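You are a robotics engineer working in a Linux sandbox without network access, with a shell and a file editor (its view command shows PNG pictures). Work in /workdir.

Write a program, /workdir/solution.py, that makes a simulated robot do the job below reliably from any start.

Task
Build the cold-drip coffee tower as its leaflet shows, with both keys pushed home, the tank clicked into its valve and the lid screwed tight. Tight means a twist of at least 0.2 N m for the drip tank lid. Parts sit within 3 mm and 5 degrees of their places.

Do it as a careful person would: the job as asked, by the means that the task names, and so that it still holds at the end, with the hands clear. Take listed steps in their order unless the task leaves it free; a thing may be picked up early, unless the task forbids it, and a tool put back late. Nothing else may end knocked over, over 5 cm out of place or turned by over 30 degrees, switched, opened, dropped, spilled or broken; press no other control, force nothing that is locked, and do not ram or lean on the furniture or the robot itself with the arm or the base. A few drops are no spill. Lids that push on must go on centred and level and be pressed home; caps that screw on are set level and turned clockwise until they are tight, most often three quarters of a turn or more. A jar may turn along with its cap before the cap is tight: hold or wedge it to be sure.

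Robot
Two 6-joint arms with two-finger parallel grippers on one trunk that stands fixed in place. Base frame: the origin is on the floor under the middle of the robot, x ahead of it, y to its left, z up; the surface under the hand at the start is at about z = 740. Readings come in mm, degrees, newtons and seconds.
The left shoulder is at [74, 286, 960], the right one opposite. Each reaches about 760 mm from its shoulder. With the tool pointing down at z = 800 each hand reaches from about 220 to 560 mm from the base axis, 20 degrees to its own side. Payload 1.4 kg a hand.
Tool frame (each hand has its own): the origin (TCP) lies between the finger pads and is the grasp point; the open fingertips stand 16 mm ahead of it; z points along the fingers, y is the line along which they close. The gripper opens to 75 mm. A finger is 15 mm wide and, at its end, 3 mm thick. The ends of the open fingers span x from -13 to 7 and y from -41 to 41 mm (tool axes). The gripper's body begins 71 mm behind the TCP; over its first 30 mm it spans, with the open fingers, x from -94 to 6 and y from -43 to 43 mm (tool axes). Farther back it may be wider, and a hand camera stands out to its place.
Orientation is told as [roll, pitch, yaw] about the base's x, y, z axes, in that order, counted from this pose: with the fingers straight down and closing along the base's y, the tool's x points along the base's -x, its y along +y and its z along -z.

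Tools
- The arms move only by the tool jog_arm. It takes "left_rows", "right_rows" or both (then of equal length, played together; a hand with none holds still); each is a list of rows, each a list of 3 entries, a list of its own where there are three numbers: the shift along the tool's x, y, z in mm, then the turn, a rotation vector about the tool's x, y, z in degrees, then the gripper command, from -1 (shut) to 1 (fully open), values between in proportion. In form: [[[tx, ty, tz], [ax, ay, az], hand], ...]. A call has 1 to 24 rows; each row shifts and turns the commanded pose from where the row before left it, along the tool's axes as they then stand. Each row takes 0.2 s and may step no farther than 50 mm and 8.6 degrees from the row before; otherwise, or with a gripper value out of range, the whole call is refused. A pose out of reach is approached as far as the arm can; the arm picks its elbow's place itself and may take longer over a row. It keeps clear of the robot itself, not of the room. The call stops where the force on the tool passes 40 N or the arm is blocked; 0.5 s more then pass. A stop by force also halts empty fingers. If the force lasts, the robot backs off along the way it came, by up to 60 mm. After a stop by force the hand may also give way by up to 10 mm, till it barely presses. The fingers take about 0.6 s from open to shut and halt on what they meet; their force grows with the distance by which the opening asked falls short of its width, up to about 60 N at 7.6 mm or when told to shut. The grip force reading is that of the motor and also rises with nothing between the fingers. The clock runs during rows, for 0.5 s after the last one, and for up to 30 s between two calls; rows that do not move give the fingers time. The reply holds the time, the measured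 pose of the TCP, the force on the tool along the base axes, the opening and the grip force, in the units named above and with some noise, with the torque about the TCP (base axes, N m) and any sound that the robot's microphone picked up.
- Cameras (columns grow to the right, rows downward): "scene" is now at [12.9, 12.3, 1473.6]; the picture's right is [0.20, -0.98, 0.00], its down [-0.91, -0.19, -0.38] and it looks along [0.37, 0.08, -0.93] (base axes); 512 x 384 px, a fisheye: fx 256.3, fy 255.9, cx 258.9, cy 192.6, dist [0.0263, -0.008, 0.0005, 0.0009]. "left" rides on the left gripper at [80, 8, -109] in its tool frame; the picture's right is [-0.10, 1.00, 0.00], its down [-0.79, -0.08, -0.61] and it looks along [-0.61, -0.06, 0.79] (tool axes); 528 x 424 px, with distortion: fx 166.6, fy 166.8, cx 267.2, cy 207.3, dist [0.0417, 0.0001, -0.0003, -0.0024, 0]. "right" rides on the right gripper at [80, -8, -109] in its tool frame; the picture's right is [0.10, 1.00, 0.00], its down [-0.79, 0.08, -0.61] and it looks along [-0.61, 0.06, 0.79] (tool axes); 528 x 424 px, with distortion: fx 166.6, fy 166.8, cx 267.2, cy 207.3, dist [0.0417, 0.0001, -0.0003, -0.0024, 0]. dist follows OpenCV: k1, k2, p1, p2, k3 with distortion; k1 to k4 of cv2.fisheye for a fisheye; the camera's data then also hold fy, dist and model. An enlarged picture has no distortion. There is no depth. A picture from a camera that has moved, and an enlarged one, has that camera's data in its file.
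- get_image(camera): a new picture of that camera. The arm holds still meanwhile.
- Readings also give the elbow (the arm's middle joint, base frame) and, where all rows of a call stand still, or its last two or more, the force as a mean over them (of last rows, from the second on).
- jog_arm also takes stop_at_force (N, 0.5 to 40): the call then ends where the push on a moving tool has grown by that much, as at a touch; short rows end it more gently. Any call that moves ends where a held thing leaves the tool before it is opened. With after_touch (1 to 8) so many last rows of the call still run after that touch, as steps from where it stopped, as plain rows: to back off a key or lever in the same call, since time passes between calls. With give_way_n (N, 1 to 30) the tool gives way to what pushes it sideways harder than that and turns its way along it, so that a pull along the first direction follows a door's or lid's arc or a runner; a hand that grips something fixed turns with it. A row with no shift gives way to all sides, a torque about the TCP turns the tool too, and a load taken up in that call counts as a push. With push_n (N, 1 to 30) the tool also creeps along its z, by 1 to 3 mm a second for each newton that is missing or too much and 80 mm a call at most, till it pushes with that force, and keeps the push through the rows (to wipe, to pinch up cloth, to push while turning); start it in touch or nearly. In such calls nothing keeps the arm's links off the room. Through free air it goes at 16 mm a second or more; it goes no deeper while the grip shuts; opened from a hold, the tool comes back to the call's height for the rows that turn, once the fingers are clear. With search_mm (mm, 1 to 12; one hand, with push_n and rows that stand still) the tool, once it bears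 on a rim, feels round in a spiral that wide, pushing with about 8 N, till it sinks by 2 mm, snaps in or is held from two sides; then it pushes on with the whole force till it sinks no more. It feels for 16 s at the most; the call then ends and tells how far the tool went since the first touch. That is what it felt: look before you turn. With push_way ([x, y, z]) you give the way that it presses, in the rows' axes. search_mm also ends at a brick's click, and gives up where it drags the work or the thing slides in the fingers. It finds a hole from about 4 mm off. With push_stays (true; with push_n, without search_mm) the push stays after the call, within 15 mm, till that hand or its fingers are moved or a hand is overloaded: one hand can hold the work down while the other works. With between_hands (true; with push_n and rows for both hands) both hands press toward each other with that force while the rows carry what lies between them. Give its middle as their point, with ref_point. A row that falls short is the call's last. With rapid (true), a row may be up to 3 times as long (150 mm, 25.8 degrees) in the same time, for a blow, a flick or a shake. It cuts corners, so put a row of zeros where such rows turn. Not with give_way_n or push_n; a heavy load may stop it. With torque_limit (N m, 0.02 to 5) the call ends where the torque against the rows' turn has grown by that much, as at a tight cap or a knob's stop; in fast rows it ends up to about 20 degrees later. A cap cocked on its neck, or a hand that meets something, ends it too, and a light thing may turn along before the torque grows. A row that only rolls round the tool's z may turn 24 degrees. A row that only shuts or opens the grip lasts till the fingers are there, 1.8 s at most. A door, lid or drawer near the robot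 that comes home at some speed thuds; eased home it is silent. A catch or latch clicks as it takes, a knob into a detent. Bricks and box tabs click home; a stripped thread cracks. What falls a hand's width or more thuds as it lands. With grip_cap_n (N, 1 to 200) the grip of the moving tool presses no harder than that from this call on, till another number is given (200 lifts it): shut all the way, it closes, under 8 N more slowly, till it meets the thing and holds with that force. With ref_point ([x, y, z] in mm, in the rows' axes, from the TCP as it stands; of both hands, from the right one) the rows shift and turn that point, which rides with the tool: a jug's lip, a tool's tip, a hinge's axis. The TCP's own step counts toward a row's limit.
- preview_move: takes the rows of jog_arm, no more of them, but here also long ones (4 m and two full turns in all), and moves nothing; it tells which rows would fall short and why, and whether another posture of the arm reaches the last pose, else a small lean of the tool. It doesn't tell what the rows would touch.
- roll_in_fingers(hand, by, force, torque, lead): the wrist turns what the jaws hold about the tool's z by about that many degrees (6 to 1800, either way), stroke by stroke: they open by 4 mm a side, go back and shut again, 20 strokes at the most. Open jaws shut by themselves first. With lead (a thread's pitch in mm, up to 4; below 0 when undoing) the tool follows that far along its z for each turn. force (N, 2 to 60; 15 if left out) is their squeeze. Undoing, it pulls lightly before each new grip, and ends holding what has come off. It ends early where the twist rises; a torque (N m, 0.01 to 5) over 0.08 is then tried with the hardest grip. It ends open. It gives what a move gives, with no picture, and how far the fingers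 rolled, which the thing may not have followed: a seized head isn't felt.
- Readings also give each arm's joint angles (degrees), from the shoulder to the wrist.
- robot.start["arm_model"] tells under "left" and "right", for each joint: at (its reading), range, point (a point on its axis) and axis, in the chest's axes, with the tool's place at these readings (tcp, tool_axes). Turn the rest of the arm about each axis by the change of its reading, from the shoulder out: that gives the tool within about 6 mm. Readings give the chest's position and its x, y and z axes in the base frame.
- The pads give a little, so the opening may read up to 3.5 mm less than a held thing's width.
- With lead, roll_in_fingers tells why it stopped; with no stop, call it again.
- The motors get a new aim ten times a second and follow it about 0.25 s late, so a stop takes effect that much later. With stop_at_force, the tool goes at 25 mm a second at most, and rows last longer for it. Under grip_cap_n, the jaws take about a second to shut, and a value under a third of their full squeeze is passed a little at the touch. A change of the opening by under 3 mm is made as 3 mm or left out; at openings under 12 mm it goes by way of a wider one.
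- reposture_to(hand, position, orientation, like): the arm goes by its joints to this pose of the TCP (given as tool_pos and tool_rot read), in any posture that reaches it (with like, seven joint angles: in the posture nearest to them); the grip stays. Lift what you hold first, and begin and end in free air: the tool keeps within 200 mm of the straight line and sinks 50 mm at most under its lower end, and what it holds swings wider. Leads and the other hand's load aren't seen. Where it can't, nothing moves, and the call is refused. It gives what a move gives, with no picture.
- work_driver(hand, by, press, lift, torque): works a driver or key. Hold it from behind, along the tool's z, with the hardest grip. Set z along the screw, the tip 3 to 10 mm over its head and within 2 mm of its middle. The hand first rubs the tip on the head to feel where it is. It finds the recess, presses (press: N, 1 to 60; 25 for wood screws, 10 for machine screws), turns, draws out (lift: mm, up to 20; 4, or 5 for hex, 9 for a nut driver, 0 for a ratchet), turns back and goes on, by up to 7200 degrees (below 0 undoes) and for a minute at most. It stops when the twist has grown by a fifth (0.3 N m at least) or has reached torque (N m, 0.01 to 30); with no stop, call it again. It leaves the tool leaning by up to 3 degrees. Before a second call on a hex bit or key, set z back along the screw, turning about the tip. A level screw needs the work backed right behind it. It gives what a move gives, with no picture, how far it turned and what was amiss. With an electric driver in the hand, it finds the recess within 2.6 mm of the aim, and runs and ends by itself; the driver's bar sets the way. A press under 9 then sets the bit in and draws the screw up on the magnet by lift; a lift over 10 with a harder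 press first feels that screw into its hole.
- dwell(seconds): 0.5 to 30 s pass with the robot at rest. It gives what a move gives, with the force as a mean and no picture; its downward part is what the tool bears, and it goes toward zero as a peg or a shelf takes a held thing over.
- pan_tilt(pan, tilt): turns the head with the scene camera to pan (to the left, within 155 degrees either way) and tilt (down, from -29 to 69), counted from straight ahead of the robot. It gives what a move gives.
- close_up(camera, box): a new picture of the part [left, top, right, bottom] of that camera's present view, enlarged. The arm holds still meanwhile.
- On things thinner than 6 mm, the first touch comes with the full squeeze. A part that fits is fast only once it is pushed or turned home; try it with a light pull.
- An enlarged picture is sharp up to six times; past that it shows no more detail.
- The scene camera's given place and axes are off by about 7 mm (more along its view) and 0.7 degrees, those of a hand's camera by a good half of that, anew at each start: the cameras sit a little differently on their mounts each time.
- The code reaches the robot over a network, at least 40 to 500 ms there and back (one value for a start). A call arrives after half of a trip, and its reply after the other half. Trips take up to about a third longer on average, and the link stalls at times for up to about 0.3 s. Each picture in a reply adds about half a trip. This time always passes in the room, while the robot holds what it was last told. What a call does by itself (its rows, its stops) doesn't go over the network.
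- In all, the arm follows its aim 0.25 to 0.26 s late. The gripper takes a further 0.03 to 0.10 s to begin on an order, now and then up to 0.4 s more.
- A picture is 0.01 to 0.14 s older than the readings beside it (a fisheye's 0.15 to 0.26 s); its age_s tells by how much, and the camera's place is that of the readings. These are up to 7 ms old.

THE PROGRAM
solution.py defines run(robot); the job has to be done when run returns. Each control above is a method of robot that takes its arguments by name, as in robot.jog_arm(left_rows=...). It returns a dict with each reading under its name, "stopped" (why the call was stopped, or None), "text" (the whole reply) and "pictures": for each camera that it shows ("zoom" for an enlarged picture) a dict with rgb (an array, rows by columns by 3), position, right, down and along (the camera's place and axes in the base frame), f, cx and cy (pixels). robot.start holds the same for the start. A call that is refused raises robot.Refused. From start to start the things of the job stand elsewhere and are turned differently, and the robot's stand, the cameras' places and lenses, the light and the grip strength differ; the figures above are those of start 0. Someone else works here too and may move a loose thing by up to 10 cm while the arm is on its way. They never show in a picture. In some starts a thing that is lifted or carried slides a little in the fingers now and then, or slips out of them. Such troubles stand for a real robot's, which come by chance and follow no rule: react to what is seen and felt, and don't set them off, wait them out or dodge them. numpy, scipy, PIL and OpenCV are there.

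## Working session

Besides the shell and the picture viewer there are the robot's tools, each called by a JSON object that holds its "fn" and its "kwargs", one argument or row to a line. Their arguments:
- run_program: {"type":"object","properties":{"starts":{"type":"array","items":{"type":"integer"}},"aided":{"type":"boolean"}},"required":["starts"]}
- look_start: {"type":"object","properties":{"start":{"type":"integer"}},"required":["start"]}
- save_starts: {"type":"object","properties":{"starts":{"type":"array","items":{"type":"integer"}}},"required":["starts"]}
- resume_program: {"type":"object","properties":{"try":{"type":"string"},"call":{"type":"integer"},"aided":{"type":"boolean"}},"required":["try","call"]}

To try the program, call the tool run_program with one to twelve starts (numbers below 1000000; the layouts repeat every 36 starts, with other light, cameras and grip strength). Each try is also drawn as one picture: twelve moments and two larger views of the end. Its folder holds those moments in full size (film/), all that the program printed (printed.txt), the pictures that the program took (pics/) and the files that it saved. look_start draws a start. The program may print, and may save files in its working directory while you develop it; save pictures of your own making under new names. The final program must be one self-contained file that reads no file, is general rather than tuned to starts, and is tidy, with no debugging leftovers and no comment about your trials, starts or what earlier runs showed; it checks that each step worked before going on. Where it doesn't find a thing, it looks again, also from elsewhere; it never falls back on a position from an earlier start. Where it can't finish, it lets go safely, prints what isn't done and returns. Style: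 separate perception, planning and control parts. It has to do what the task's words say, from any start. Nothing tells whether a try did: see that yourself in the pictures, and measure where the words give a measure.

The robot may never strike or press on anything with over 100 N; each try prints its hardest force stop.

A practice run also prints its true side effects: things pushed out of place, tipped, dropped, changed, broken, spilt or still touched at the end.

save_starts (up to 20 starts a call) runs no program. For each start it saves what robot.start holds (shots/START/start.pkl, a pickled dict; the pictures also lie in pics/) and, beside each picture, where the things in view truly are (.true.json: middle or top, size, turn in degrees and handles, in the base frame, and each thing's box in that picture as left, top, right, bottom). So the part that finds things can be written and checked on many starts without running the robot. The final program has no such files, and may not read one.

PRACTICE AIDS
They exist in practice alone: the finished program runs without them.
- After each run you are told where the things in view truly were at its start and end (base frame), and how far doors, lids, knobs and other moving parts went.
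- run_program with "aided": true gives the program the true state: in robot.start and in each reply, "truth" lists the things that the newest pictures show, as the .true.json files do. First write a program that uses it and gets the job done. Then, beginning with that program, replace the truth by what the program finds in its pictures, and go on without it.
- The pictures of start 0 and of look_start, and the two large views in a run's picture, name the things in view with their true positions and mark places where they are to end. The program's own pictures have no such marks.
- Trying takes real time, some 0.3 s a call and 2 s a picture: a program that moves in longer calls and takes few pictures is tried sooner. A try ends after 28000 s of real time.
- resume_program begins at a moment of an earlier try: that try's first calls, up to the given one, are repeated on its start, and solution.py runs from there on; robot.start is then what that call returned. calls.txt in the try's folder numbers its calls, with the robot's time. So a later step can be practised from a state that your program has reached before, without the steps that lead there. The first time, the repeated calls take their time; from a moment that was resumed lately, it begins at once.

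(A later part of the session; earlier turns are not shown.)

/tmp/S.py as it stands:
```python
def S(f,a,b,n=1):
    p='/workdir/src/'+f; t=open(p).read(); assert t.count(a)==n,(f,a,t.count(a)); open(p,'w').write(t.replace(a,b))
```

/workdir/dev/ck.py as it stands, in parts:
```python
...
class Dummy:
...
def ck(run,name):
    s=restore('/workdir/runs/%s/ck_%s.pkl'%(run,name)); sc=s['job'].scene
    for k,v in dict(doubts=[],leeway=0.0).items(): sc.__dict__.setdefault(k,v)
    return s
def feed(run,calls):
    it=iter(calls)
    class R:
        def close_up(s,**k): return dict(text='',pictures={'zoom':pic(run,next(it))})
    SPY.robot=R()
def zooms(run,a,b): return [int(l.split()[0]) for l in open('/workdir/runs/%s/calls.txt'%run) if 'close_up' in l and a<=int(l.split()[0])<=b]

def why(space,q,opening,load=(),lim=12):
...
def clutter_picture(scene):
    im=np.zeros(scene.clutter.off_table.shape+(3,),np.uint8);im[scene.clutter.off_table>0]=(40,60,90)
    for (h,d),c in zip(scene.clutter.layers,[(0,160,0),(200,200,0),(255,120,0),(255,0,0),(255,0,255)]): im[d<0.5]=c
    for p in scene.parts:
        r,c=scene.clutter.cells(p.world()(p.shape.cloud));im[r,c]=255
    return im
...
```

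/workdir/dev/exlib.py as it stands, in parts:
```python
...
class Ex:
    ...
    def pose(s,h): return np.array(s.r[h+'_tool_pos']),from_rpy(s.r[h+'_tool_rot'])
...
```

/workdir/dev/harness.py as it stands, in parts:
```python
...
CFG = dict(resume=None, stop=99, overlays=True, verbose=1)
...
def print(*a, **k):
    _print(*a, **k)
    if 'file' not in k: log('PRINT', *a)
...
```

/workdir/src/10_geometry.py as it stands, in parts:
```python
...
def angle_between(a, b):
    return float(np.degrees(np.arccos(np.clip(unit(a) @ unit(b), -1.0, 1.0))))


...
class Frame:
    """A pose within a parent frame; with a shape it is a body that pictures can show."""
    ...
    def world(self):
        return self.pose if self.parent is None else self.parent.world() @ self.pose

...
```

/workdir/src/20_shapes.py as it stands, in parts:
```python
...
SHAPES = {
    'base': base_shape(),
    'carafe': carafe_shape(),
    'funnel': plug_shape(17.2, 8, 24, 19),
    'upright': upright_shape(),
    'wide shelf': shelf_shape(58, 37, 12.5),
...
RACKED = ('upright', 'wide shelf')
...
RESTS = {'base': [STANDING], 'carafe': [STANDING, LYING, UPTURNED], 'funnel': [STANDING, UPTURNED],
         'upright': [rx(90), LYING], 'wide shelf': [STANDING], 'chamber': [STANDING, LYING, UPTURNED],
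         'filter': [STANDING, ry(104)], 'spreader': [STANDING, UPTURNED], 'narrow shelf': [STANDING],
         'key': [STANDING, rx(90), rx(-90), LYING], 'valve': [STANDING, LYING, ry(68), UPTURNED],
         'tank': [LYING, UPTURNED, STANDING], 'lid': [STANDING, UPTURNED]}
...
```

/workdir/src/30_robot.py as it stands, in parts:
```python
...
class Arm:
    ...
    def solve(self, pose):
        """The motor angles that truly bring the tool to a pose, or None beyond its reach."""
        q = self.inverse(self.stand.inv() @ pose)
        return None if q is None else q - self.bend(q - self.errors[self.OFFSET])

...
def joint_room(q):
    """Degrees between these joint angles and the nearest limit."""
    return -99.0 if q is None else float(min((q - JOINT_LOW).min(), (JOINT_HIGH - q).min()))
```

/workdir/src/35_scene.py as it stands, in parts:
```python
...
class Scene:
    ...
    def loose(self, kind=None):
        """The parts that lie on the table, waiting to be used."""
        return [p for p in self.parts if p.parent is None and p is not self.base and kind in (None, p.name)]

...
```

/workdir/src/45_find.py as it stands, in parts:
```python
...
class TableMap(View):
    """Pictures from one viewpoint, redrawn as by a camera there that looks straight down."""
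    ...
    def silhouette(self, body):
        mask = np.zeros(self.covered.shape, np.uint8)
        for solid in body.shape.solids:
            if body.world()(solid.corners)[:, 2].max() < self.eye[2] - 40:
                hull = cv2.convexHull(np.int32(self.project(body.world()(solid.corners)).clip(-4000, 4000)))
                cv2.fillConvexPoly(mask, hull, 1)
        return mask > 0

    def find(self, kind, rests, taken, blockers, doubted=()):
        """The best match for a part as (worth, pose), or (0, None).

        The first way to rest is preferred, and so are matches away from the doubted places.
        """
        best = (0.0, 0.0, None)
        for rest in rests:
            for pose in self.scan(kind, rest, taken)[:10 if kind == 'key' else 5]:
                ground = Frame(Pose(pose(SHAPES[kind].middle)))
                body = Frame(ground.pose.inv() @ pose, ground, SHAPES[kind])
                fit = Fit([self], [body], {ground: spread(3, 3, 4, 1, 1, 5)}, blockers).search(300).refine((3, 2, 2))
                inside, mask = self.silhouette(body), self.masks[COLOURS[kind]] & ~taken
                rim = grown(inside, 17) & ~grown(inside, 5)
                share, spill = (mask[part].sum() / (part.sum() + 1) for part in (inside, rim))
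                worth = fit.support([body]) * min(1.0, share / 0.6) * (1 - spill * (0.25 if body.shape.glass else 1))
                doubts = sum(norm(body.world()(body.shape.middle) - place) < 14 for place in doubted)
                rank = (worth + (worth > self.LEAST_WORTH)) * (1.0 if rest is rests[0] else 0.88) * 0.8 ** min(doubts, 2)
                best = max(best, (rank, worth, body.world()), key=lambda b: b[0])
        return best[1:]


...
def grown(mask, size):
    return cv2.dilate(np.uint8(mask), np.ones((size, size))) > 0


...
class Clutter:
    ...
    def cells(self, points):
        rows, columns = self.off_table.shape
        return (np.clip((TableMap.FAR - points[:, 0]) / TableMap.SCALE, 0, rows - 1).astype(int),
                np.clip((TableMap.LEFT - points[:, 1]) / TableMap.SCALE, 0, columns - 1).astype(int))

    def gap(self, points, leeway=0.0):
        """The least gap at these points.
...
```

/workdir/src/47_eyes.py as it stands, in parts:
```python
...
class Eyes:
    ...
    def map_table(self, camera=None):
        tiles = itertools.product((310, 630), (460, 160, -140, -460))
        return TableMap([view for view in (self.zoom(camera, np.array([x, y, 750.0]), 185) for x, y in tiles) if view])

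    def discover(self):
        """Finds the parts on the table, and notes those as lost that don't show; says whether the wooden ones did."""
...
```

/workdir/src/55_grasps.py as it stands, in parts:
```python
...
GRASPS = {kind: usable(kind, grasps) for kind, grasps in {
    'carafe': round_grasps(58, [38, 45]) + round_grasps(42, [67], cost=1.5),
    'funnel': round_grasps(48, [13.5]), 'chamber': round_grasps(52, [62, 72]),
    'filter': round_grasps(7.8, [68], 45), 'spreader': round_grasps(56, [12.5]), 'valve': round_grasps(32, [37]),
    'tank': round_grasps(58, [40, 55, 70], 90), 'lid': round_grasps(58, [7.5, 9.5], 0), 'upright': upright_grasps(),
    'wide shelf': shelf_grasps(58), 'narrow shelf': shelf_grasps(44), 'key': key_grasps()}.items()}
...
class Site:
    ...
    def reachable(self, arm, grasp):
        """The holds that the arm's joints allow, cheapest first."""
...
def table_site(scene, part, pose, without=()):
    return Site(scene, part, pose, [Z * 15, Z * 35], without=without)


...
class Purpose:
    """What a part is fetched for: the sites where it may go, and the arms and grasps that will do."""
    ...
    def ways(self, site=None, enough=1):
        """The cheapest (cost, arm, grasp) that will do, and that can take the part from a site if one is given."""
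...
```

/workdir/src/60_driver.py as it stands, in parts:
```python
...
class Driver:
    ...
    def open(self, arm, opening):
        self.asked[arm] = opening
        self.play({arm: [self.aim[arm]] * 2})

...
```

```bash
cd /workdir; sed -n 208,236p runs/028_start31/log.txt | cut -c1-200; echo; sed -n 660,669p runs/028_start34/log.txt | cut -c1-200; sed -n 683,687p runs/028_start34/log.txt | cut -c1-200; echo; sed -n 135,175p runs/028_start34/log.txt | cut -c1-160; echo; grep -B4 "close_in.*missed" runs/028_start32/log.txt runs/028_start33/log.txt -h | cut -c1-200; awk '$1>=241 && $1<=249' runs/028_start31/q.txt | cut -c1-260; awk '$1>=804 && $1<=809' runs/028_start34/q.txt | cut -c1-260; ls runs/028_start31/fits | grep -E "^0*(240|266|289)"; ls runs/028_start34/fits | grep -E "^0*(803|826)"
```

```text
[237]  strayed [View,View] -> [] (0.1s) 
[237] all_in_place -> True (2.3s) 
[237]   handover [[4.78,right,Grasp],[4.80,right,Grasp],[5.01,right,Grasp],[5.87,right,Grasp]] -> [[4.80,right,Grasp],[ 33.   41.5  84.6  16.3  34.4 -68.7],Grasp] (0.2s) 
[237]  pick -> Hold(right t30 w58@[-0.4  0.  17.7] c3.2 o75) (0.3s) 
[239]   travel right [ 15.2  54.5  60.8  49.5  59.9 -67.8] 75.00 -> None (4.6s) 
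[240]   sight right wide shelf -> True (1.0s) 
[246]    settle right P[ 556.5 -122.2  765.2] [ 0.  0. 10.] -> 2.05 (3.8s) 
[247]     shut right 60 -> 0.0 40.4
[249]    close_in right wide shelf Grasp [0. 0. 1.] TROUBLE the fingers missed the wide shelf
[249]   pick wide shelf Hold(right t30 w58@[-0.4  0.  17.7] c3.2 o75) TROUBLE the fingers missed the wide shelf
[249]  fetch wide shelf Purpose TROUBLE the fingers missed the wide shelf
[249] PRINT seating the wide shelf: the fingers missed the wide shelf
[251] travel right [-66.1  11.8  91.6  76.7  90.   -6.1] 75.00 -> None (4.2s) 
[260]  check_base -> True (1.4s) 
[260]  strayed [TableMap] -> [wide shelf] (0.1s) 
[260]  look_for_lost TableMap -> None (0.5s) 
[260] review -> None (9.1s) 
[263]  check_base -> True (0.8s) 
[263]  strayed [View,View] -> [] (0.1s) 
[263] all_in_place -> True (2.7s) 
[263]   handover [[3.79,left,Grasp],[3.80,left,Grasp],[4.12,left,Grasp],[4.47,left,Grasp]] -> [[4.60,right,Grasp],[ 33.   41.5  84.6  16.3  34.4 -68.7],Grasp] (0.6s) 
[263]  pick -> Hold(right t30 w58@[-25.4   0.   17.7] c2.3 o75) (0.9s) 
[265]   travel right [ 16.   50.6  71.1  48.1  58.4 -77.9] 75.00 -> None (4.2s) 
[266]   sight right wide shelf -> True (0.8s) 
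[269]    settle right P[527.4 -88.5 758.9] [ 0.  0. 10.] -> 0.67 (0.9s) 
[270]     shut right 60 -> 42.9 52.3
[272]    close_in right wide shelf Grasp [ 0.1 -0.5  0.9] TROUBLE the fingers missed the wide shelf
[272]   pick wide shelf Hold(right t30 w58@[-25.4   0.   17.7] c2.3 o75) TROUBLE the fingers missed the wide shelf
[272]  fetch wide shelf Purpose TROUBLE the fingers missed the wide shelf

[800]  set_down lid Hold(right t1 w59@[-0.2 -1.2 17.9] c1.6 o75) -> None (16.9s) openings 74.1 75.1
[800] shift lid Purpose -> None (36.4s) openings 74.1 75.1
[800]   stopover [[3.19,right,Grasp],[3.49,right,Grasp],[3.53,right,Grasp],[3.60,right,Grasp]] -> [[3.19,right,Grasp],Hold(right t31 w58@[-7.9  0.  59.2] c0.5 o75)] (0.6s) 
[800]  pick -> Hold(right t63 w58@[-7.9  0.  59.2] c1.7 o75) (1.8s) 
[802]   travel right [ 13.2  55.5  79.1 -17.7 102.    6.3] 75.00 -> None (6.2s) 
[803]   sight right tank -> True (0.7s) 
[806]    settle right P[ 741.3 -181.8  804.4] [ 0.  0. 10.] -> 0.83 (1.0s) 
[807]     shut right 45 -> 0.0 38.8
[809]    close_in right tank Grasp [-0.9  0.   0.5] TROUBLE the fingers missed the tank
[809]   pick tank Hold(right t63 w58@[-7.9  0.  59.2] c1.7 o75) TROUBLE the fingers missed the tank
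[826]   sight right tank -> True (0.9s) 
[829]    settle right P[ 740.7 -182.1  794.9] [ 0.  0. 10.] -> 0.93 (1.1s) 
[830]     shut right 45 -> 0.0 33.9
[832]    close_in right tank Grasp [-0.8  0.   0.6] TROUBLE the fingers missed the tank
[832]   pick tank Hold(right t54 w58@[-7.3  0.  45.3] c1.6 o75) TROUBLE the fingers missed the tank

[146]   check_grip left -> 0.95 (0.7s) 
[151]   let_go left 33.30 [-0.3 -0.   1. ] -> None (2.1s) openings 33.3 75.1
[151]  set_down narrow shelf Hold(left t31 w25@[77.6  1.  22.5] c0.4 o33) -> None (14.2s) openings 33.3 75.1
[151] shift narrow shelf Purpose -> None (28.7s) openings 33.3 75.1
[153] travel left [-66.1  11.8  91.6  76.7  90.   -6.1] 75.00 -> None (3.5s) 
[156]  check_base -> True (0.7s) 
[156]  strayed [View,View] -> [] (0.1s) 
[156] all_in_place -> True (1.9s) 
[156]  shift tank Purpose TROUBLE the tank is out of reach
[156] PRINT fetching what the tower would shut in: the tank is out of reach
[165]  check_base -> True (1.2s) 
[165]  strayed [TableMap] -> [] (0.1s) 
[165]  look_for_lost TableMap -> None (3.3s) 
[165] review -> None (13.8s) 
[168]  check_base -> True (0.6s) 
[168]  strayed [View,View] -> [] (0.1s) 
[168] all_in_place -> True (4.2s) 
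[168]  shift tank Purpose TROUBLE the tank is out of reach
[168] PRINT fetching what the tower would shut in: the tank is out of reach
[177]  check_base -> True (1.1s) 
[177]  strayed [TableMap] -> [] (0.1s) 
[177]  look_for_lost TableMap -> None (3.5s) 
[177] review -> None (12.3s) 
[180]  check_base -> True (0.6s) 
[180]  strayed [View,View] -> [] (0.1s) 
[180] all_in_place -> True (4.5s) 
[180]  shift tank Purpose TROUBLE the tank is out of reach
[180] PRINT fetching what the tower would shut in: the tank is out of reach
[189]  check_base -> True (1.3s) 
[189]  strayed [TableMap] -> [] (0.1s) 
[189]  look_for_lost TableMap -> None (3.0s) 
[189] review -> None (11.1s) 
[189] CHECKPOINT 05 call 189
[189] DONE 4 fetching what the tower would shut in: call 189 (+65) t 294 real 354
[189] ===== 5 seating the upright
[192]  check_base -> True (0.9s) 
[192]  strayed [View,View] -> [] (0.1s) 
[192] all_in_place -> True (4.8s) 
[192]  pick -> Hold(left t15 w56@[  0.  -11.3 104.6] c2.2 o75) (0.3s) 
[193]   travel left [-4.5 59.2 57.3 76.7 91.1 -4.8] 75.00 -> None (2.8s) 
[194]   sight left upright -> True (0.9s) 

[434]  pick -> Hold(right t30 w26@[77.2 -0.4 19.2] c1.4 o34) (0.3s) 
[436]   travel right [ 9.  48.5 77.9 25.3 93.6  8.9] 33.50 -> None (4.8s) 
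[437]   sight right narrow shelf -> True (0.9s) 
[443]    settle right P[ 614.4 -214.   759.2] [ 0.  0. 10.] -> 7.50 (5.0s) 
[445]    close_in right narrow shelf Grasp [-0.5  0.   0.9] TROUBLE the fingers missed the narrow shelf
--
[459]  pick -> Hold(right t30 w26@[77.2 -0.4 19.2] c3.5 o34) (0.3s) 
[461]   travel right [ 8.9 48.6 77.7 25.4 93.4  8.6] 33.50 -> None (5.1s) 
[462]   sight right narrow shelf -> True (0.9s) 
[468]    settle right P[ 616.7 -214.7  759.1] [ 0.  0. 10.] -> 7.19 (5.2s) 
[470]    close_in right narrow shelf Grasp [-0.5  0.   0.9] TROUBLE the fingers missed the narrow shelf
--
[484]  pick -> Hold(right t30 w26@[77.2 -0.4 19.2] c5.5 o34) (0.3s) 
[486]   travel right [ 8.6 49.  76.9 25.7 92.4  7. ] 33.50 -> None (4.8s) 
[487]   sight right narrow shelf -> True (0.9s) 
[493]    settle right P[ 618.1 -214.9  759.1] [ 0.  0. 10.] -> 7.51 (5.1s) 
[495]    close_in right narrow shelf Grasp [-0.5 -0.   0.9] TROUBLE the fingers missed the narrow shelf
--
[509]  pick -> Hold(right t30 w26@[77.2 -0.4 19.2] c7.5 o34) (0.3s) 
[511]   travel right [ 8.3 49.2 76.5 25.8 91.8  5.9] 33.50 -> None (4.4s) 
[512]   sight right narrow shelf -> True (0.8s) 
[518]    settle right P[ 622.2 -216.5  759.1] [ 0.  0. 10.] -> 6.76 (4.8s) 
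[520]    close_in right narrow shelf Grasp [-0.5 -0.   0.9] TROUBLE the fingers missed the narrow shelf
--
[136]  stopover [[2.35,right,Grasp],[2.41,right,Grasp],[2.59,right,Grasp],[2.93,right,Grasp]] -> [[2.35,right,Grasp],Hold(right t30 w58@[-4.3  0.  52.5] c0.8 o75)] (0.6s) 
[138]   travel right [ 13.7  61.8  49.7  39.1  69.8 -65.1] 75.00 -> None (5.9s) 
[139]   sight right tank -> True (1.1s) 
[145]    settle right P[ 680.8 -117.2  773.2] [ 0.  0. 10.] -> 14.64 (2.6s) 
[147]    close_in right tank Grasp [-0.3 -0.5  0.8] TROUBLE the fingers missed the tank
241 -1 - 11 14.680 56.889 70.327 38.086 60.357 -67.994 14.963 56.403 69.980 38.481 60.264 -68.031 0.100 1.300 0.300 0.050 0.030 0.030
242 -1 - 1 14.359 57.209 70.294 38.086 60.357 -67.994 14.710 56.404 70.243 38.169 59.962 -67.946 0.400 0.400 1.400 -0.060 0.050 -0.050
243 -1 - 1 14.162 57.448 70.273 38.086 60.357 -67.994 14.654 56.734 69.632 38.785 59.967 -67.915 -3.500 0.500 1.500 -0.060 0.000 -0.030
244 -1 - 1 14.005 57.655 70.248 38.086 60.357 -67.994 14.435 56.725 69.697 38.709 59.752 -67.992 -0.700 -0.200 1.500 0.000 0.080 0.020
245 -1 - 1 13.950 57.859 70.231 38.086 60.357 -67.994 14.441 56.709 69.782 38.581 59.779 -67.874 -1.400 0.800 2.600 -0.030 0.070 -0.010
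246 -1 - 1 13.897 58.039 70.229 38.086 60.357 -67.994 14.286 56.811 69.715 38.604 59.438 -67.846 -0.300 1.100 2.800 -0.040 0.120 -0.050
247 -1 - 5 13.897 58.039 70.229 38.086 60.357 -67.994 14.173 56.862 69.476 39.708 58.932 -67.734 -2.300 -0.800 2.100 0.000 0.090 -0.010
248 -1 - 2 13.897 58.039 70.229 38.086 60.357 -67.994 14.150 57.284 69.230 38.356 59.724 -68.008 1.300 0.100 2.400 0.030 0.090 0.030
249 -1 - 9 14.774 51.893 65.611 47.449 60.521 -67.999 14.752 52.407 65.438 47.394 60.152 -67.974 1.800 0.000 -0.700 0.050 -0.010 0.020
804 -1 - 10 11.912 68.792 60.869 -16.303 101.078 5.155 12.017 68.733 60.716 -16.481 101.478 5.731 -2.000 -0.400 1.400 0.010 0.020 -0.060
805 -1 - 1 11.882 68.734 61.084 -16.303 101.078 5.155 12.007 68.727 60.728 -16.488 101.468 5.727 -2.500 0.200 0.600 -0.010 0.010 -0.020
806 -1 - 1 11.858 68.678 61.296 -16.303 101.078 5.155 11.972 68.953 60.188 -15.551 101.498 5.742 -4.800 -1.200 0.900 0.060 -0.040 -0.040
807 -1 - 5 11.858 68.678 61.296 -16.303 101.078 5.155 11.840 68.877 60.689 -16.417 101.079 5.282 0.200 0.600 0.000 0.020 0.010 0.010
808 -1 - 2 11.858 68.678 61.296 -16.303 101.078 5.155 11.819 68.920 60.635 -16.313 100.967 5.217 0.600 -0.600 0.500 0.000 0.010 -0.020
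809 -1 - 10 13.401 54.761 82.857 -24.438 102.459 5.878 13.326 55.634 82.156 -23.890 102.522 5.833 1.500 0.300 -1.400 -0.020 -0.020 -0.010
0240_refit_47.jpg
0266_refit_50.jpg
0289_refit_53.jpg
0803_refit_141.jpg
0826_refit_144.jpg
```

```bash
cd /workdir; cat src/60_driver.py; grep -n "def sight\b" -A28 src/47_eyes.py; grep -n "out of reach" -B8 runs/028_start28/log.txt | cut -c1-170 | head -24
```

```text
# =============================================================================
# Control: moving the arms
# =============================================================================

class Driver:
    """Moves the arms, and keeps the scene's arms up to date with the readings.

    An arm's aim is the joint angles that its motors are told. The joints are springs, so the aim must lie beyond
    the wanted angles by the strain of whatever the hand carries or presses with.
    """

    FRICTION = 0.17

    def __init__(self, robot, scene):
        self.robot, self.scene, self.clicks = robot, scene, 0
        self.note(robot.start)
        self.aim = {arm: arm.q for arm in scene.arms}
        self.asked = {arm: OPEN for arm in scene.arms}

    def note(self, reply):
        self.reply = reply
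        self.clicks += any(sound in reply['text'] for sound in ('click', 'snap'))
        for arm in self.scene.arms:
            arm.note(Pose(reply[arm.name + '_tool_pos'], tool_axes(*reply[arm.name + '_tool_rot'])),
                     reply[arm.name + '_opening'])

    def play(self, aims, **options):
        """Runs each arm through its list of aims, one a row; says whether they got to the end."""
        arms = list(aims)

        def steps(before, after):
            return [arm.forward(a).step_to(arm.forward(b)) for arm, a, b in zip(arms, before, after)]

        way = [np.array([self.aim[arm] for arm in arms])]
        for aim in np.stack([aims[arm] for arm in arms], axis=1):
            last = way[-1]
            count = math.ceil(max(max(norm(s[:3]) / 46, norm(s[3:]) / 8.1, 1) for s in steps(last, aim)))
            way += [last + (aim - last) * (k + 1) / count for k in range(count)]
        for part in np.array_split(np.arange(1, len(way)), math.ceil((len(way) - 1) / 24)):
            rows = {arm.name + '_rows': [[s[:3].tolist(), s[3:].tolist(), 2 * self.asked[arm] / OPEN - 1] for s in own]
                    for arm, own in zip(arms, zip(*[steps(way[k - 1], way[k]) for k in part]))}
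            self.note(self.robot.jog_arm(**rows, **options))
            stopped = self.reply['stopped'] or 'out of reach' in self.reply['text']
            self.aim.update(zip(arms, [arm.q for arm in arms] if stopped else way[part[-1]]))
            if stopped:
                return False
        return True

    def burden(self, arm, q):
        """The strain that it takes to carry what the hand holds."""
        return sum((arm.strain(q, Z * WEIGHTS[part.name], arm.tool.pose.local(part.world()(part.shape.middle)))
                    for part in self.scene.carried(arm.grip)), np.zeros(6))

    @staticmethod
    def angles(arm, pose):
        q = arm.solve(pose)
        if joint_room(q) < 0:
            raise Trouble('a pose is out of reach')
        return q

    def aim_for(self, arm, pose, force=NONE, point=NONE, torque=NONE):
        """The aim that keeps the tool at a pose while it presses with a force at a point of it."""
        q = self.angles(arm, pose)
        return q + self.burden(arm, q) + arm.strain(q, force, point, torque)

    def travel(self, arm, goal, opening=None):
        """Goes round everything to these joint angles."""
        arm.untrim()
        widest = arm.opening if opening is None else max(opening, arm.opening)
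        if opening is not None:
            self.asked[arm] = opening
        router = Router(self.scene, arm, widest)
        steps = router.steps(router.route(arm.q, goal))
        if not self.play({arm: [q + self.burden(arm, q) for q in steps + [goal] * 2]}):
            raise Trouble('the %s arm was stopped on its way' % arm.name)

    def travel_to(self, arm, pose, opening=None):
        arm.untrim()
        self.travel(arm, self.angles(arm, pose), opening)

    def park(self, arm):
        """Takes an arm out of the way and out of the head camera's view."""
        q = arm.inverse(Pose((170, 560 * arm.side, 980), tool_axes(0, 0, 60 * arm.side)))
        if np.abs(q - arm.q).max() > 4:
            self.travel(arm, q, None if arm.held else OPEN)

    def line(self, arm, start, goal, pace):
        """The angles along a straight way between two poses, by so many mm a row."""
        step = start.step_to(goal)
        count = math.ceil(max(norm(step[:3]) / pace, 3 * norm(step[3:]) / pace, 1))
        return [self.angles(arm, start.toward(goal, (k + 1) / count)) for k in range(count)]

    def glide(self, arm, *poses, pace=8.0):
        """Goes straight from pose to pose."""
        way = [arm.q]
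        for start, goal in zip((arm.tool.pose,) + poses, poses):
            way += self.line(arm, start, goal, pace)
        aims = [q + self.burden(arm, q) + self.FRICTION * np.clip((q - last) / 0.1, -1, 1) for last, q in zip(way, way[1:])]
        return self.play({arm: aims + aims[-1:] * 2})

    def lean(self, aims, rows=3, **options):
        """Changes the aims of these arms smoothly."""
        return self.play({arm: np.linspace(self.aim[arm], aim, rows + 1)[1:] for arm, aim in aims.items()}, **options)

    def relax(self, *arms, carrying=True):
        """Stops pressing, and stops carrying too if something else has taken the weight."""
        self.lean({arm: arm.q + carrying * self.burden(arm, arm.q) for arm in arms}, 2)

    def settle(self, arm, pose, point=NONE, within=0.5, loose=None, rounds=7):
        """Works against the joints' friction till a point of the tool is where it is in a pose; tells what is left.

        Along the direction loose, three times as much is let pass. The wrist sticks and jumps, so it is left alone
        if it can be.
        """
        goal = self.angles(arm, pose)
        for turn in range(rounds + 1):
            miss = pose(point) - arm.tool.pose(point)
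            left = norm(miss if loose is None else miss - loose * (loose @ miss) * 2 / 3)
            wrist = np.where(np.abs(goal - arm.q) > 0.7, 0.6 * (goal - arm.q), 0.0) * (0, 0, 0, turn < 2, turn < 2, turn < 2)
            if turn == rounds or left < within and not wrist.any():
                return left
            slopes = np.array([arm.place(arm.q + d)(point) - arm.place(arm.q)(point) for d in 0.1 * np.eye(6)]).T / 0.1
            change = np.r_[np.linalg.lstsq(slopes[:, :3], 0.7 * miss - slopes @ wrist, rcond=0.05)[0], 0, 0, 0]
            self.play({arm: [self.aim[arm] + np.clip(change + wrist, -1.5, 1.5)]})

    def open(self, arm, opening):
        self.asked[arm] = opening
        self.play({arm: [self.aim[arm]] * 2})

    def shut(self, arm, force):
        self.asked[arm] = 0.0
        self.play({arm: [self.aim[arm]] * 5}, grip_cap_n=force)
186:    def sight(self, arm, part):
187-        """Fixes a loose part in relation to a hand that hovers before it; says whether it was there."""
188-        reach = min(part.shape.radius, 90) + 22
189-        view = self.zoom(arm, part.world()(part.shape.middle), reach)
190-        if view is None:
191-            return False
192-        unsure = 4.0 if part.name in ('tank', 'chamber') else 0.5
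193-        support = self.refit([view], part, spread(4, 4, unsure, unsure, unsure, 4), [arm], 0.4)
194-        arm.trim()
195-        return support >= 0.4
196-
197-    def check_grip(self, arm, loosely=1.0):
198-        """Finds how a hand holds its part, and tells how well that is borne out."""
199-        bodies = self.scene.carried(arm.grip)
200-        view = self.zoom(arm, arm.tool.pose(Z * 12), min(arm.held.shape.radius + 25, 85))
201-        fit = Fit([view], bodies, {arm.grip: self.SLIDE * loosely}, self.scene.bodies())
202-        if fit.best_of(round(6 * loosely), bodies).support(bodies) < 0.35:
203-            fit.undo()
204-        self.regrip(arm)
205-        return fit.support(bodies)
206-
207-    @staticmethod
208-    def regrip(arm):
209-        """Takes over what a fit says of a grip. A key is too small for its distance from the lens to be trusted."""
210-        middle = arm.held.pose(arm.held.shape.middle)
211-        sight = unit(middle - arm.lens)
212-        farther = (arm.grip.pose(middle) - middle) @ sight
213-        if arm.held.name == 'key' and farther > 0.5:
214-            arm.grip.pose = arm.grip.pose.shifted(-sight * (farther - 0.5))
605-[700] travel right [-66.1  11.8  91.6  76.7  90.   -6.1] 75.00 -> None (5.5s) 
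606-[703]  check_base -> True (0.7s) 
607-[703]  strayed [View,View] -> [] (0.0s) 
608-[703] all_in_place -> True (2.1s) 
609-[703]   stopover [[3.36,right,Grasp],[3.53,right,Grasp],[3.92,right,Grasp],[4.23,right,Grasp]] -> [[3.36,right,Grasp],Hold(right t45 w58@[-3.5  0.  66.5] c0.0 o75)] (
610-[703]  pick -> Hold(right t45 w58@[-3.5  0.  66.5] c1.7 o75) (1.3s) 
611-[705]   travel right [ 20.1  59.4  62.1  15.7 109.8  17.3] 75.00 -> None (6.8s) 
612-[706]   sight right tank -> True (0.8s) 
613:[706]    close_in right tank Grasp [-0.7  0.1  0.7] TROUBLE a pose is out of reach
614:[706]   pick tank Hold(right t45 w58@[-3.5  0.  66.5] c1.7 o75) TROUBLE a pose is out of reach
615:[706]  fetch tank Purpose TROUBLE a pose is out of reach
616:[706] PRINT screwing the lid on: a pose is out of reach
```

```bash
cd /workdir; sed -n 1,185p src/47_eyes.py; grep -n -E "strayed.*\[[a-z]|PRINT|shift |discover|=====" runs/028_start31/log.txt | head -24 | cut -c1-150; export OMP_NUM_THREADS=1; cat > /tmp/t9.py <<'E'
exec(open('/workdir/dev/ck.py').read())
for run,names,cks in (('028_start31',('wide shelf','narrow shelf','chamber'),('01','04','05','07')),('028_start34',('tank',),('01','04','05','12','13','15'))):
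  for c in cks:
    sc=ck(run,c)['job'].scene
    print(run,c,[(p.name,p.world()(p.shape.middle).round()) for p in sc.parts if p.name in names])
E
timeout 60 python3 /tmp/t9.py; python3 -c "
import cv2,numpy as np
a=[cv2.imread(f) for f in ('runs/028_start31/film/'+sorted(__import__('os').listdir('runs/028_start31/film'))[0],'runs/028_start31/fits/0240_refit_47.jpg','runs/028_start34/fits/0803_refit_141.jpg')]
cv2.imwrite('/tmp/md.png',np.hstack([cv2.resize(i,(int(i.shape[1]*330/i.shape[0]),330)) for i in a]))"
```

```text
# =============================================================================
# Perception: looking with the robot's cameras
# =============================================================================

def camera_pose(picture):
    left, _, right = np.linalg.svd(np.c_[picture['right'], picture['down'], picture['along']])
    return Pose(picture['position'], left @ right)


def raw_pixels(picture, points):
    """Where points, in a camera's axes, fall in its plain picture."""
    k, off_axis = picture['dist'], np.maximum(np.hypot(points[:, 0], points[:, 1]), 1e-9)
    angle = np.minimum(np.arctan2(off_axis, points[:, 2]), 1.25)
    r = angle if picture['model'] == 'fisheye' else np.tan(angle)
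    r = r * (1 + k[0] * r ** 2 + k[1] * r ** 4)
    return points[:, :2] * (r / off_axis)[:, None] * (picture['f'], picture['fy']) + (picture['cx'], picture['cy'])


class Eyes:
    """Takes pictures and brings the scene up to date with them. A camera is an arm, or None for the head's."""

    FINDING_ORDER = ['base', 'upright', 'upright', 'wide shelf', 'narrow shelf', 'spreader', 'valve', 'lid', 'funnel',
                     'filter', 'tank', 'carafe', 'chamber', 'key', 'key']
    WOBBLE = spread(2, 2, 2, 0.35, 0.35, 0.35)
    SLIDE = spread(4, 0.5, 4, 1.5, 6, 1.5)
    ASKEW = spread(2, 2, 2.5, 2, 2, 2)

    def __init__(self, robot, scene):
        self.robot, self.scene = robot, scene
        self.plain = {arm: robot.start['pictures'][arm.name] for arm in scene.arms}
        self.cameras = {arm: Frame(arm.reading.inv() @ camera_pose(self.plain[arm]), arm.mount) for arm in scene.arms}
        self.head, self.looks = Frame(Pose()), 0
        self.sightings = {arm: [] for arm in scene.arms}

    def face_table(self):
        """Turns the head to the table, each time a little differently."""
        self.robot.pan_tilt(pan=(0, 12, -12)[self.looks % 3], tilt=60 - 3 * self.looks)
        self.looks += 1
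        self.plain[None] = self.robot.get_image(camera='scene')['pictures']['scene']
        self.head.pose = Pose(self.plain[None]['position'])
        self.cameras[None] = Frame(self.head.pose.inv() @ camera_pose(self.plain[None]), self.head)

    def zoom(self, camera, point, radius):
        """An enlarged picture of what is within a radius of a point, or None if the camera faces away from it."""
        plain, frame = self.plain[camera], self.cameras[camera]
        middle = frame.world().local(point)
        pixels = raw_pixels(plain, middle + radius * np.array([X, -X, Y, -Y]))
        half = max(np.ptp(pixels, axis=0).max() / 2, 24)
        low, high = (np.clip(pixels.mean(0) + side * half, 0, plain['rgb'].shape[1::-1]).astype(int) for side in (-1, 1))
        if middle[2] < 30 or (high - low).min() < 0.7 * half:
            return None
        reply = self.robot.close_up(camera=camera.name if camera else 'scene', box=[*low.tolist(), *high.tolist()])
        picture = reply['pictures']['zoom']
        if camera:
            frame = Frame(camera.reading.inv() @ camera_pose(picture), camera.mount)
        return View(picture, frame)

    def map_table(self, camera=None):
        tiles = itertools.product((310, 630), (460, 160, -140, -460))
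        return TableMap([view for view in (self.zoom(camera, np.array([x, y, 750.0]), 185) for x, y in tiles) if view])

    def discover(self):
        """Finds the parts on the table, and notes those as lost that don't show; says whether the wooden ones did."""
        scene, table_map = self.scene, self.map_table()
        taken, parts, lost = np.zeros_like(table_map.covered), [], []
        for kind in self.FINDING_ORDER:
            worth, pose = table_map.find(kind, RESTS[kind][:1], taken, parts)
            if worth > table_map.LEAST_WORTH:
                parts.append(Frame(pose, shape=SHAPES[kind], name=kind))
                taken |= grown(table_map.silhouette(parts[-1]), 51 if kind in RACKED else 1)
            elif COLOURS[kind] == 'wood':
                return False
            else:
                lost.append(Frame(Pose(), shape=SHAPES[kind], name=kind))
        scene.parts, scene.lost, scene.base = parts + lost, lost, parts[0]
        for part in parts:
            self.lay_down(part, 8.0 if part.name in RACKED else 0.0)
        self.level_head()
        table_map = TableMap(table_map.views)
        for part in parts[1:]:
            self.refit([table_map], part, spread(5, 5, 0.5, 0.3, 0.3, 2))
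        scene.clutter = Clutter(table_map, parts)
        return True

    def strayed(self, views):
        """The loose parts that these pictures don't show where they were."""
        def gone(part):
            start, ground = part.pose, self.ground(part)
            fit = Fit(views, [part], {ground: spread(1.5, 1.5, 0, 0, 0, 1)}, self.scene.bodies()).refine((3, 2))
            part.parent, part.pose = None, start
            return fit.seen([part]) > 0.25 * len(part.shape.samples) and fit.support([part]) < 0.4

        return [part for part in self.scene.loose() if gone(part)]

    def all_in_place(self):
        """Whether a glance over the table shows everything where it was."""
        views = [self.zoom(None, np.array([450.0, y, 750.0]), 290) for y in (260, -260)]
        return self.check_base() and not self.scene.lost and not self.strayed([view for view in views if view])

    def review(self):
        """Finds the parts anew that have been moved or dropped; those that it can't find stay lost."""
        scene, table_map = self.scene, self.map_table()
        for part in [scene.base] * (not self.check_base()) + self.strayed([table_map]):
            scene.lose(part)
        self.look_for_lost(table_map)
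        if not scene.lost:
            scene.clutter = Clutter(table_map, scene.bodies())

    def look_for_lost(self, table_map):
        scene = self.scene
        for part in list(scene.lost):
            known = [body for body in scene.bodies() if not set(body.chain()) & set(scene.lost)]
            taken = np.any([table_map.silhouette(body) for body in known if part.shape.glass or not body.shape.glass], axis=0)
            doubted = [place for kind, place in scene.doubts if kind == part.name]
            worth, pose = table_map.find(part.name, RESTS[part.name], taken, known, doubted=doubted)
            if worth > table_map.LEAST_WORTH:
                part.put(pose)
                scene.lost.remove(part)

    def lay_down(self, part, height):
        """Slides a part along the head camera's line of sight till it rests as usual, at a height over the table."""
        eye, middle, rest = self.head.pose.p, part.world()(part.shape.middle), RESTS[part.name][0]
        pose = resting(part.shape, rz(azimuth((part.world().R @ rest.T)[:, 0])) @ rest).shifted(Z * height)
        share = (pose(part.shape.middle)[2] - eye[2]) / (middle[2] - eye[2])
        part.put(pose.shifted((eye + (middle - eye) * share) * (1, 1, 0)))

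    def level_head(self):
        """Corrects the head camera's height and lean by the wooden parts, which lie level at known heights."""
        wood = [part for part in self.scene.parts if COLOURS[part.name] == 'wood']
        views = [self.zoom(None, part.world()(part.shape.middle), part.shape.radius + 15) for part in wood]
        grounds = [self.ground(part) for part in wood]
        free = {self.head: spread(0, 0, 10, 1, 1, 0), **{ground: spread(12, 12, 0.2, 0, 0, 1) for ground in grounds}}
        Fit([view for view in views if view], wood, free, self.scene.parts).refine((7, 6, 5, 4, 3, 2, 2))
        for part in wood:
            part.attach(None)

    @staticmethod
    def ground(part):
        """Hangs a part on a level frame at its middle, about which a fit can move it."""
        part.attach(Frame(Pose(part.world()(part.shape.middle))))
        return part.parent

    def refit(self, views, part, freedom, wobbling=(), least=0.0):
        """Fits a part that isn't held to pictures, keeps the result if it is borne out, and tells how well it is."""
        parent, ground = part.parent, self.ground(part)
        bodies = self.scene.carried(part)
        fit = Fit(views, bodies, {ground: freedom, **{arm.tool: self.WOBBLE for arm in wobbling}}, self.scene.bodies())
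        support = fit.best_of(4, bodies).support(bodies)
        if support < least:
            fit.undo()
        part.attach(parent)
        return support

    def sight_base(self, arm):
        """Learns more of an arm's errors from where its camera sees the base; says whether it saw it."""
        base = self.scene.base
        view = self.zoom(arm, base.world()(24 * Z), 135)
        slopes = arm.slopes(arm.q, arm.lag)
        doubt = np.linalg.cholesky(slopes @ arm.covariance @ slopes.T + self.WOBBLE ** 2 / 4)
        for tries in (2000, 5000) if view else ():
            fit = Fit([view], [base], {arm.mount: doubt}, self.scene.bodies())
            fit.search(tries).search().refine((8, 6, 4, 3, 2, 2))
            seen_at = arm.mount.world()
            fit.undo()
            if fit.support([base]) > 0.65 and fit.seen([base]) > 120:
                noise = doubt @ fit.covariance @ doubt.T + np.diag([0.3, 0.3, 0.3, 0.04, 0.04, 0.04]) ** 2
                self.sightings[arm].append((arm.q, arm.lag, seen_at, noise))
                arm.calibrate(self.sightings[arm])
                return True
        return False

    def check_base(self):
        """Follows small shifts of the tower; says whether it is still about where it was."""
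        base = self.scene.base
        view = self.zoom(None, base.world()(24 * Z), 130)
        ground = self.ground(base)
        fit = Fit([view], [base], {ground: spread(3, 3, 0, 0, 0, 1.5)}, self.scene.bodies()).search().refine()
        found = fit.support([base]) > 0.55
        if not found:
            fit.undo()
        base.attach(None)
        return found or fit.seen([base]) < 80

1:[0] ===== 0 finding the parts
4:[18] discover -> True (41.4s) 
7:[18] ===== 1 calibrating the arms
40:[53] ===== 2 seating the carafe
78:[90] ===== 3 seating the funnel
116:[134] ===== 4 fetching what the tower would shut in
122:[141]  shift chamber Purpose TROUBLE the chamber is out of reach
123:[141] PRINT fetching what the tower would shut in: the chamber is out of reach
130:[150] ===== 5 seating the upright
166:[189] ===== 6 seating the upright
204:[230] ===== 7 seating the wide shelf
219:[249] PRINT seating the wide shelf: the fingers missed the wide shelf
222:[260]  strayed [TableMap] -> [wide shelf] (0.1s) 
237:[272] PRINT seating the wide shelf: the fingers missed the wide shelf
255:[294] PRINT seating the wide shelf: the fingers missed the wide shelf
273:[316] PRINT seating the wide shelf: the fingers missed the wide shelf
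291:[339] PRINT seating the wide shelf: the fingers missed the wide shelf
309:[363] PRINT seating the wide shelf: the fingers missed the wide shelf
327:[388] PRINT seating the wide shelf: the fingers missed the wide shelf
345:[411] PRINT seating the wide shelf: the fingers missed the wide shelf
347:[413] PRINT Not done: seating the wide shelf; seating the chamber; seating the filter; seating the spreader; seating the narrow shelf; seating the
348:[413] PRINT end at step 7, t 780 real 654
028_start31 01 [('wide shelf', array([ 563., -115.,  753.])), ('narrow shelf', array([353., 246., 745.])), ('chamber', array([887., 228., 780.]))]
028_start31 04 [('wide shelf', array([ 563., -115.,  753.])), ('narrow shelf', array([353., 246., 745.])), ('chamber', array([887., 228., 780.]))]
028_start31 05 [('wide shelf', array([ 563., -115.,  753.])), ('narrow shelf', array([353., 246., 745.])), ('chamber', array([ 413., -543.,  777.]))]
028_start31 07 [('wide shelf', array([ 563., -115.,  753.])), ('narrow shelf', array([353., 246., 745.])), ('chamber', array([ 413., -543.,  777.]))]
028_start34 01 [('tank', array([630., -89., 769.]))]
028_start34 04 [('tank', array([630., -89., 769.]))]
028_start34 05 [('tank', array([ 741., -181.,  784.]))]
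028_start34 12 [('tank', array([ 741., -181.,  784.]))]
028_start34 13 [('tank', array([ 741., -181.,  784.]))]
028_start34 15 [('tank', array([ 749., -181.,  791.]))]
```

View /tmp/md.png

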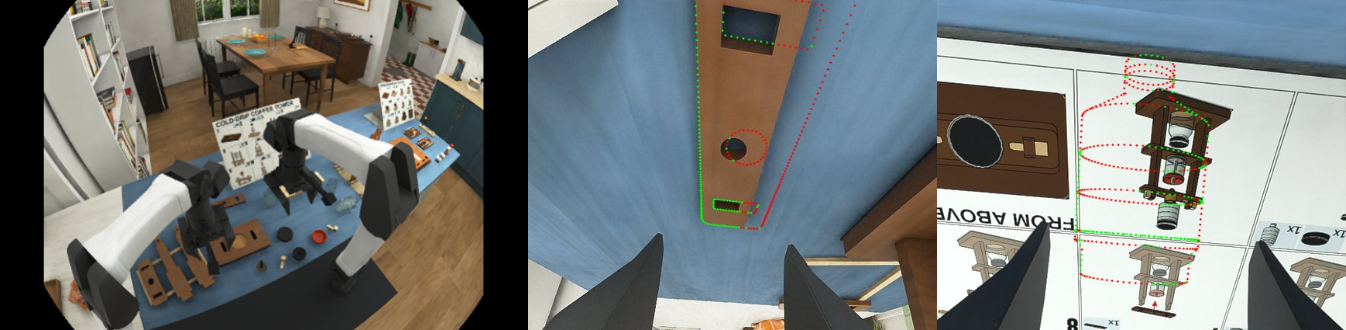

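```bash
cd /workdir; export OMP_NUM_THREADS=1; cat > /tmp/e2.py <<'E'
exec(open('/tmp/S.py').read())
S('47_eyes.py','''            worth, pose = table_map.find(kind, RESTS[kind][:1], taken, parts)
            if worth > table_map.LEAST_WORTH:
                parts.append(Frame(pose, shape=SHAPES[kind], name=kind))
                taken |= grown(table_map.silhouette(parts[-1]), 51 if kind in RACKED else 1)
''','''            worth, pose = table_map.find(kind, RESTS[kind][:1], table_map.spoken_for(kind, parts), parts)
            if worth > table_map.LEAST_WORTH:
                parts.append(Frame(pose, shape=SHAPES[kind], name=kind))
''')
S('47_eyes.py','''        taken, parts, lost = np.zeros_like(table_map.covered), [], []
''','''        parts, lost = [], []
''')
S('45_find.py','''    def find(self, kind, rests, taken''','''    def spoken_for(self, kind, parts):
        """Masks these parts; for a key, which looks like a batten's end, it masks the battens under them as well."""
        taken = np.zeros_like(self.covered)
        for part in parts:
            taken |= grown(self.silhouette(part), 51 if kind == 'key' and part.name in RACKED else 1)
        return taken

    def find(self, kind, rests, taken''')
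E
python3 /tmp/e2.py
cat > /tmp/ta.py <<'E'
exec(open('/workdir/dev/ck.py').read())
import re
CFG['overlays']=False
run='028_start31'
job=ck(run,'01')['job']; sc=job.scene
zs=zooms(run,0,18)[:8]; feed(run,zs); job.eyes.level_head=lambda:None; job.eyes.lay_down=lambda p,h:None
old=TableMap.find
def f(s,kind,*a,**k):
    r=old(s,kind,*a,**k); print(kind,round(r[0],2),r[1] and r[1](SHAPES[kind].middle).round()); return r
TableMap.find=f
job.eyes.discover()
E
cat > /tmp/tb.py <<'E'
exec(open('/workdir/dev/ck.py').read())
CFG['overlays']=False
run='028_start34'
job=ck(run,'05')['job']; sc=job.scene
tank=sc.loose('tank')[0]; tank.pose=ck(run,'04')['job'].scene.loose('tank')[0].pose
print(tank.pose.R.round(2),tank.pose.p)
for wo in ([],[p for p in sc.loose() if p is not tank]):
  for lw in (0,8,24):
    sc.leeway=lw
    w=Purpose([],sc.arms,GRASPS['tank']).ways(table_site(sc,tank,tank.pose,wo),5)
    print(len(wo),lw,[(round(c,1),a.name,g.pose.p.round(),round(angle_between(g.pose.R[:,2],-Z))) for c,a,g in w][:2])
    if w: break
sc.leeway=24
site=table_site(sc,tank,tank.pose); rows=[]
for a in sc.arms:
  for g in GRASPS['tank']:
    for h in site.reachable(a,g):
      q=a.solve(h.tool); rows.append((site.spaces[a].gap(q,58),a,g,h,q))
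for gp,a,g,h,q in sorted(rows,key=lambda r:-r[0])[:7]: print(round(gp,1),a.name,g.pose.p.round(),round(angle_between(g.pose.R[:,2],-Z)),h.tool.R[:,2].round(2),why(site.spaces[a],q,75),round(joint_room(q)))
print(len(rows))
feed(run,zooms(run,178,186)[:8]); tm=job.eyes.map_table()
im=clutter_picture(sc); im2=tm.rgb.copy(); im2[tm.foreign]//=2
c=sc.clutter.cells(np.array([[870,150,0],[450,-450,0]])); s=np.s_[c[0][0]:c[0][1],c[1][0]:c[1][1]]
out=np.hstack([im[s],im2[s]]); cv2.imwrite('/tmp/mc.png',cv2.resize(out,None,fx=1000/out.shape[1],fy=1000/out.shape[1])[...,::-1])
E
(timeout 100 python3 /tmp/ta.py > /tmp/oa.txt 2>&1 &); timeout 100 python3 /tmp/tb.py 2>&1 | cut -c1-230; sleep 6; cat /tmp/oa.txt
```

```text
[[ 0. -1.  0.]
 [ 0.  0.  1.]
 [-1. -0.  0.]] [ 630.4 -136.8  768.8]
0 0 []
0 8 []
0 24 []
11 0 []
11 8 []
11 24 []
-1.0 left [ 4.  0. 44.] 45 [ 0.3 -0.7 -0.6] ['f2-clutter -1.0'] 17
-1.0 left [ 6.  0. 46.] 45 [ 0.3 -0.7 -0.6] ['f2-clutter -1.0'] 19
-1.0 left [ 6.  0. 46.] 45 [ 0.5 -0.7 -0.5] ['palm-clutter 11.9', 'f2-clutter -1.0'] 42
-1.0 left [ 2.  0. 44.] 30 [ 0.2 -0.9 -0.4] ['palm-valve 8.8', 'f2-clutter -1.0'] 26
-1.0 left [ 4.  0. 48.] 30 [ 0.2 -0.9 -0.4] ['f2-clutter -1.0'] 28
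-1.0 left [-8.  0. 44.] 62 [ 0.6 -0.5 -0.6] ['palm-valve 8.0', 'palm-clutter 6.7', 'f1-clutter -1.0'] 7
-1.0 left [-8.  0. 43.] 70 [ 0.7 -0.3 -0.7] ['palm-clutter 11.0', 'f1-clutter -1.0'] 6
136
base 0.96 [ 373. -103.  753.]
upright 0.89 [381. 164. 752.]
upright 0.87 [399.  77. 751.]
wide shelf 0.65 [ 568. -116.  746.]
narrow shelf 0.32 [353. 246. 748.]
spreader 0.73 [ 256. -376.  748.]
valve 0.82 [ 570. -430.  760.]
lid 0.71 [ 327. -268.  753.]
funnel 0.69 [ 232. -270.  758.]
filter 0.93 [ 254. -135.  777.]
tank 0.66 [ 314. -563.  764.]
carafe 0.63 [ 491. -291.  777.]
chamber 0.54 [ 413. -542.  777.]
key 0.89 [ 235. -206.  751.]
key 0.74 [ 264. -444.  750.]
```

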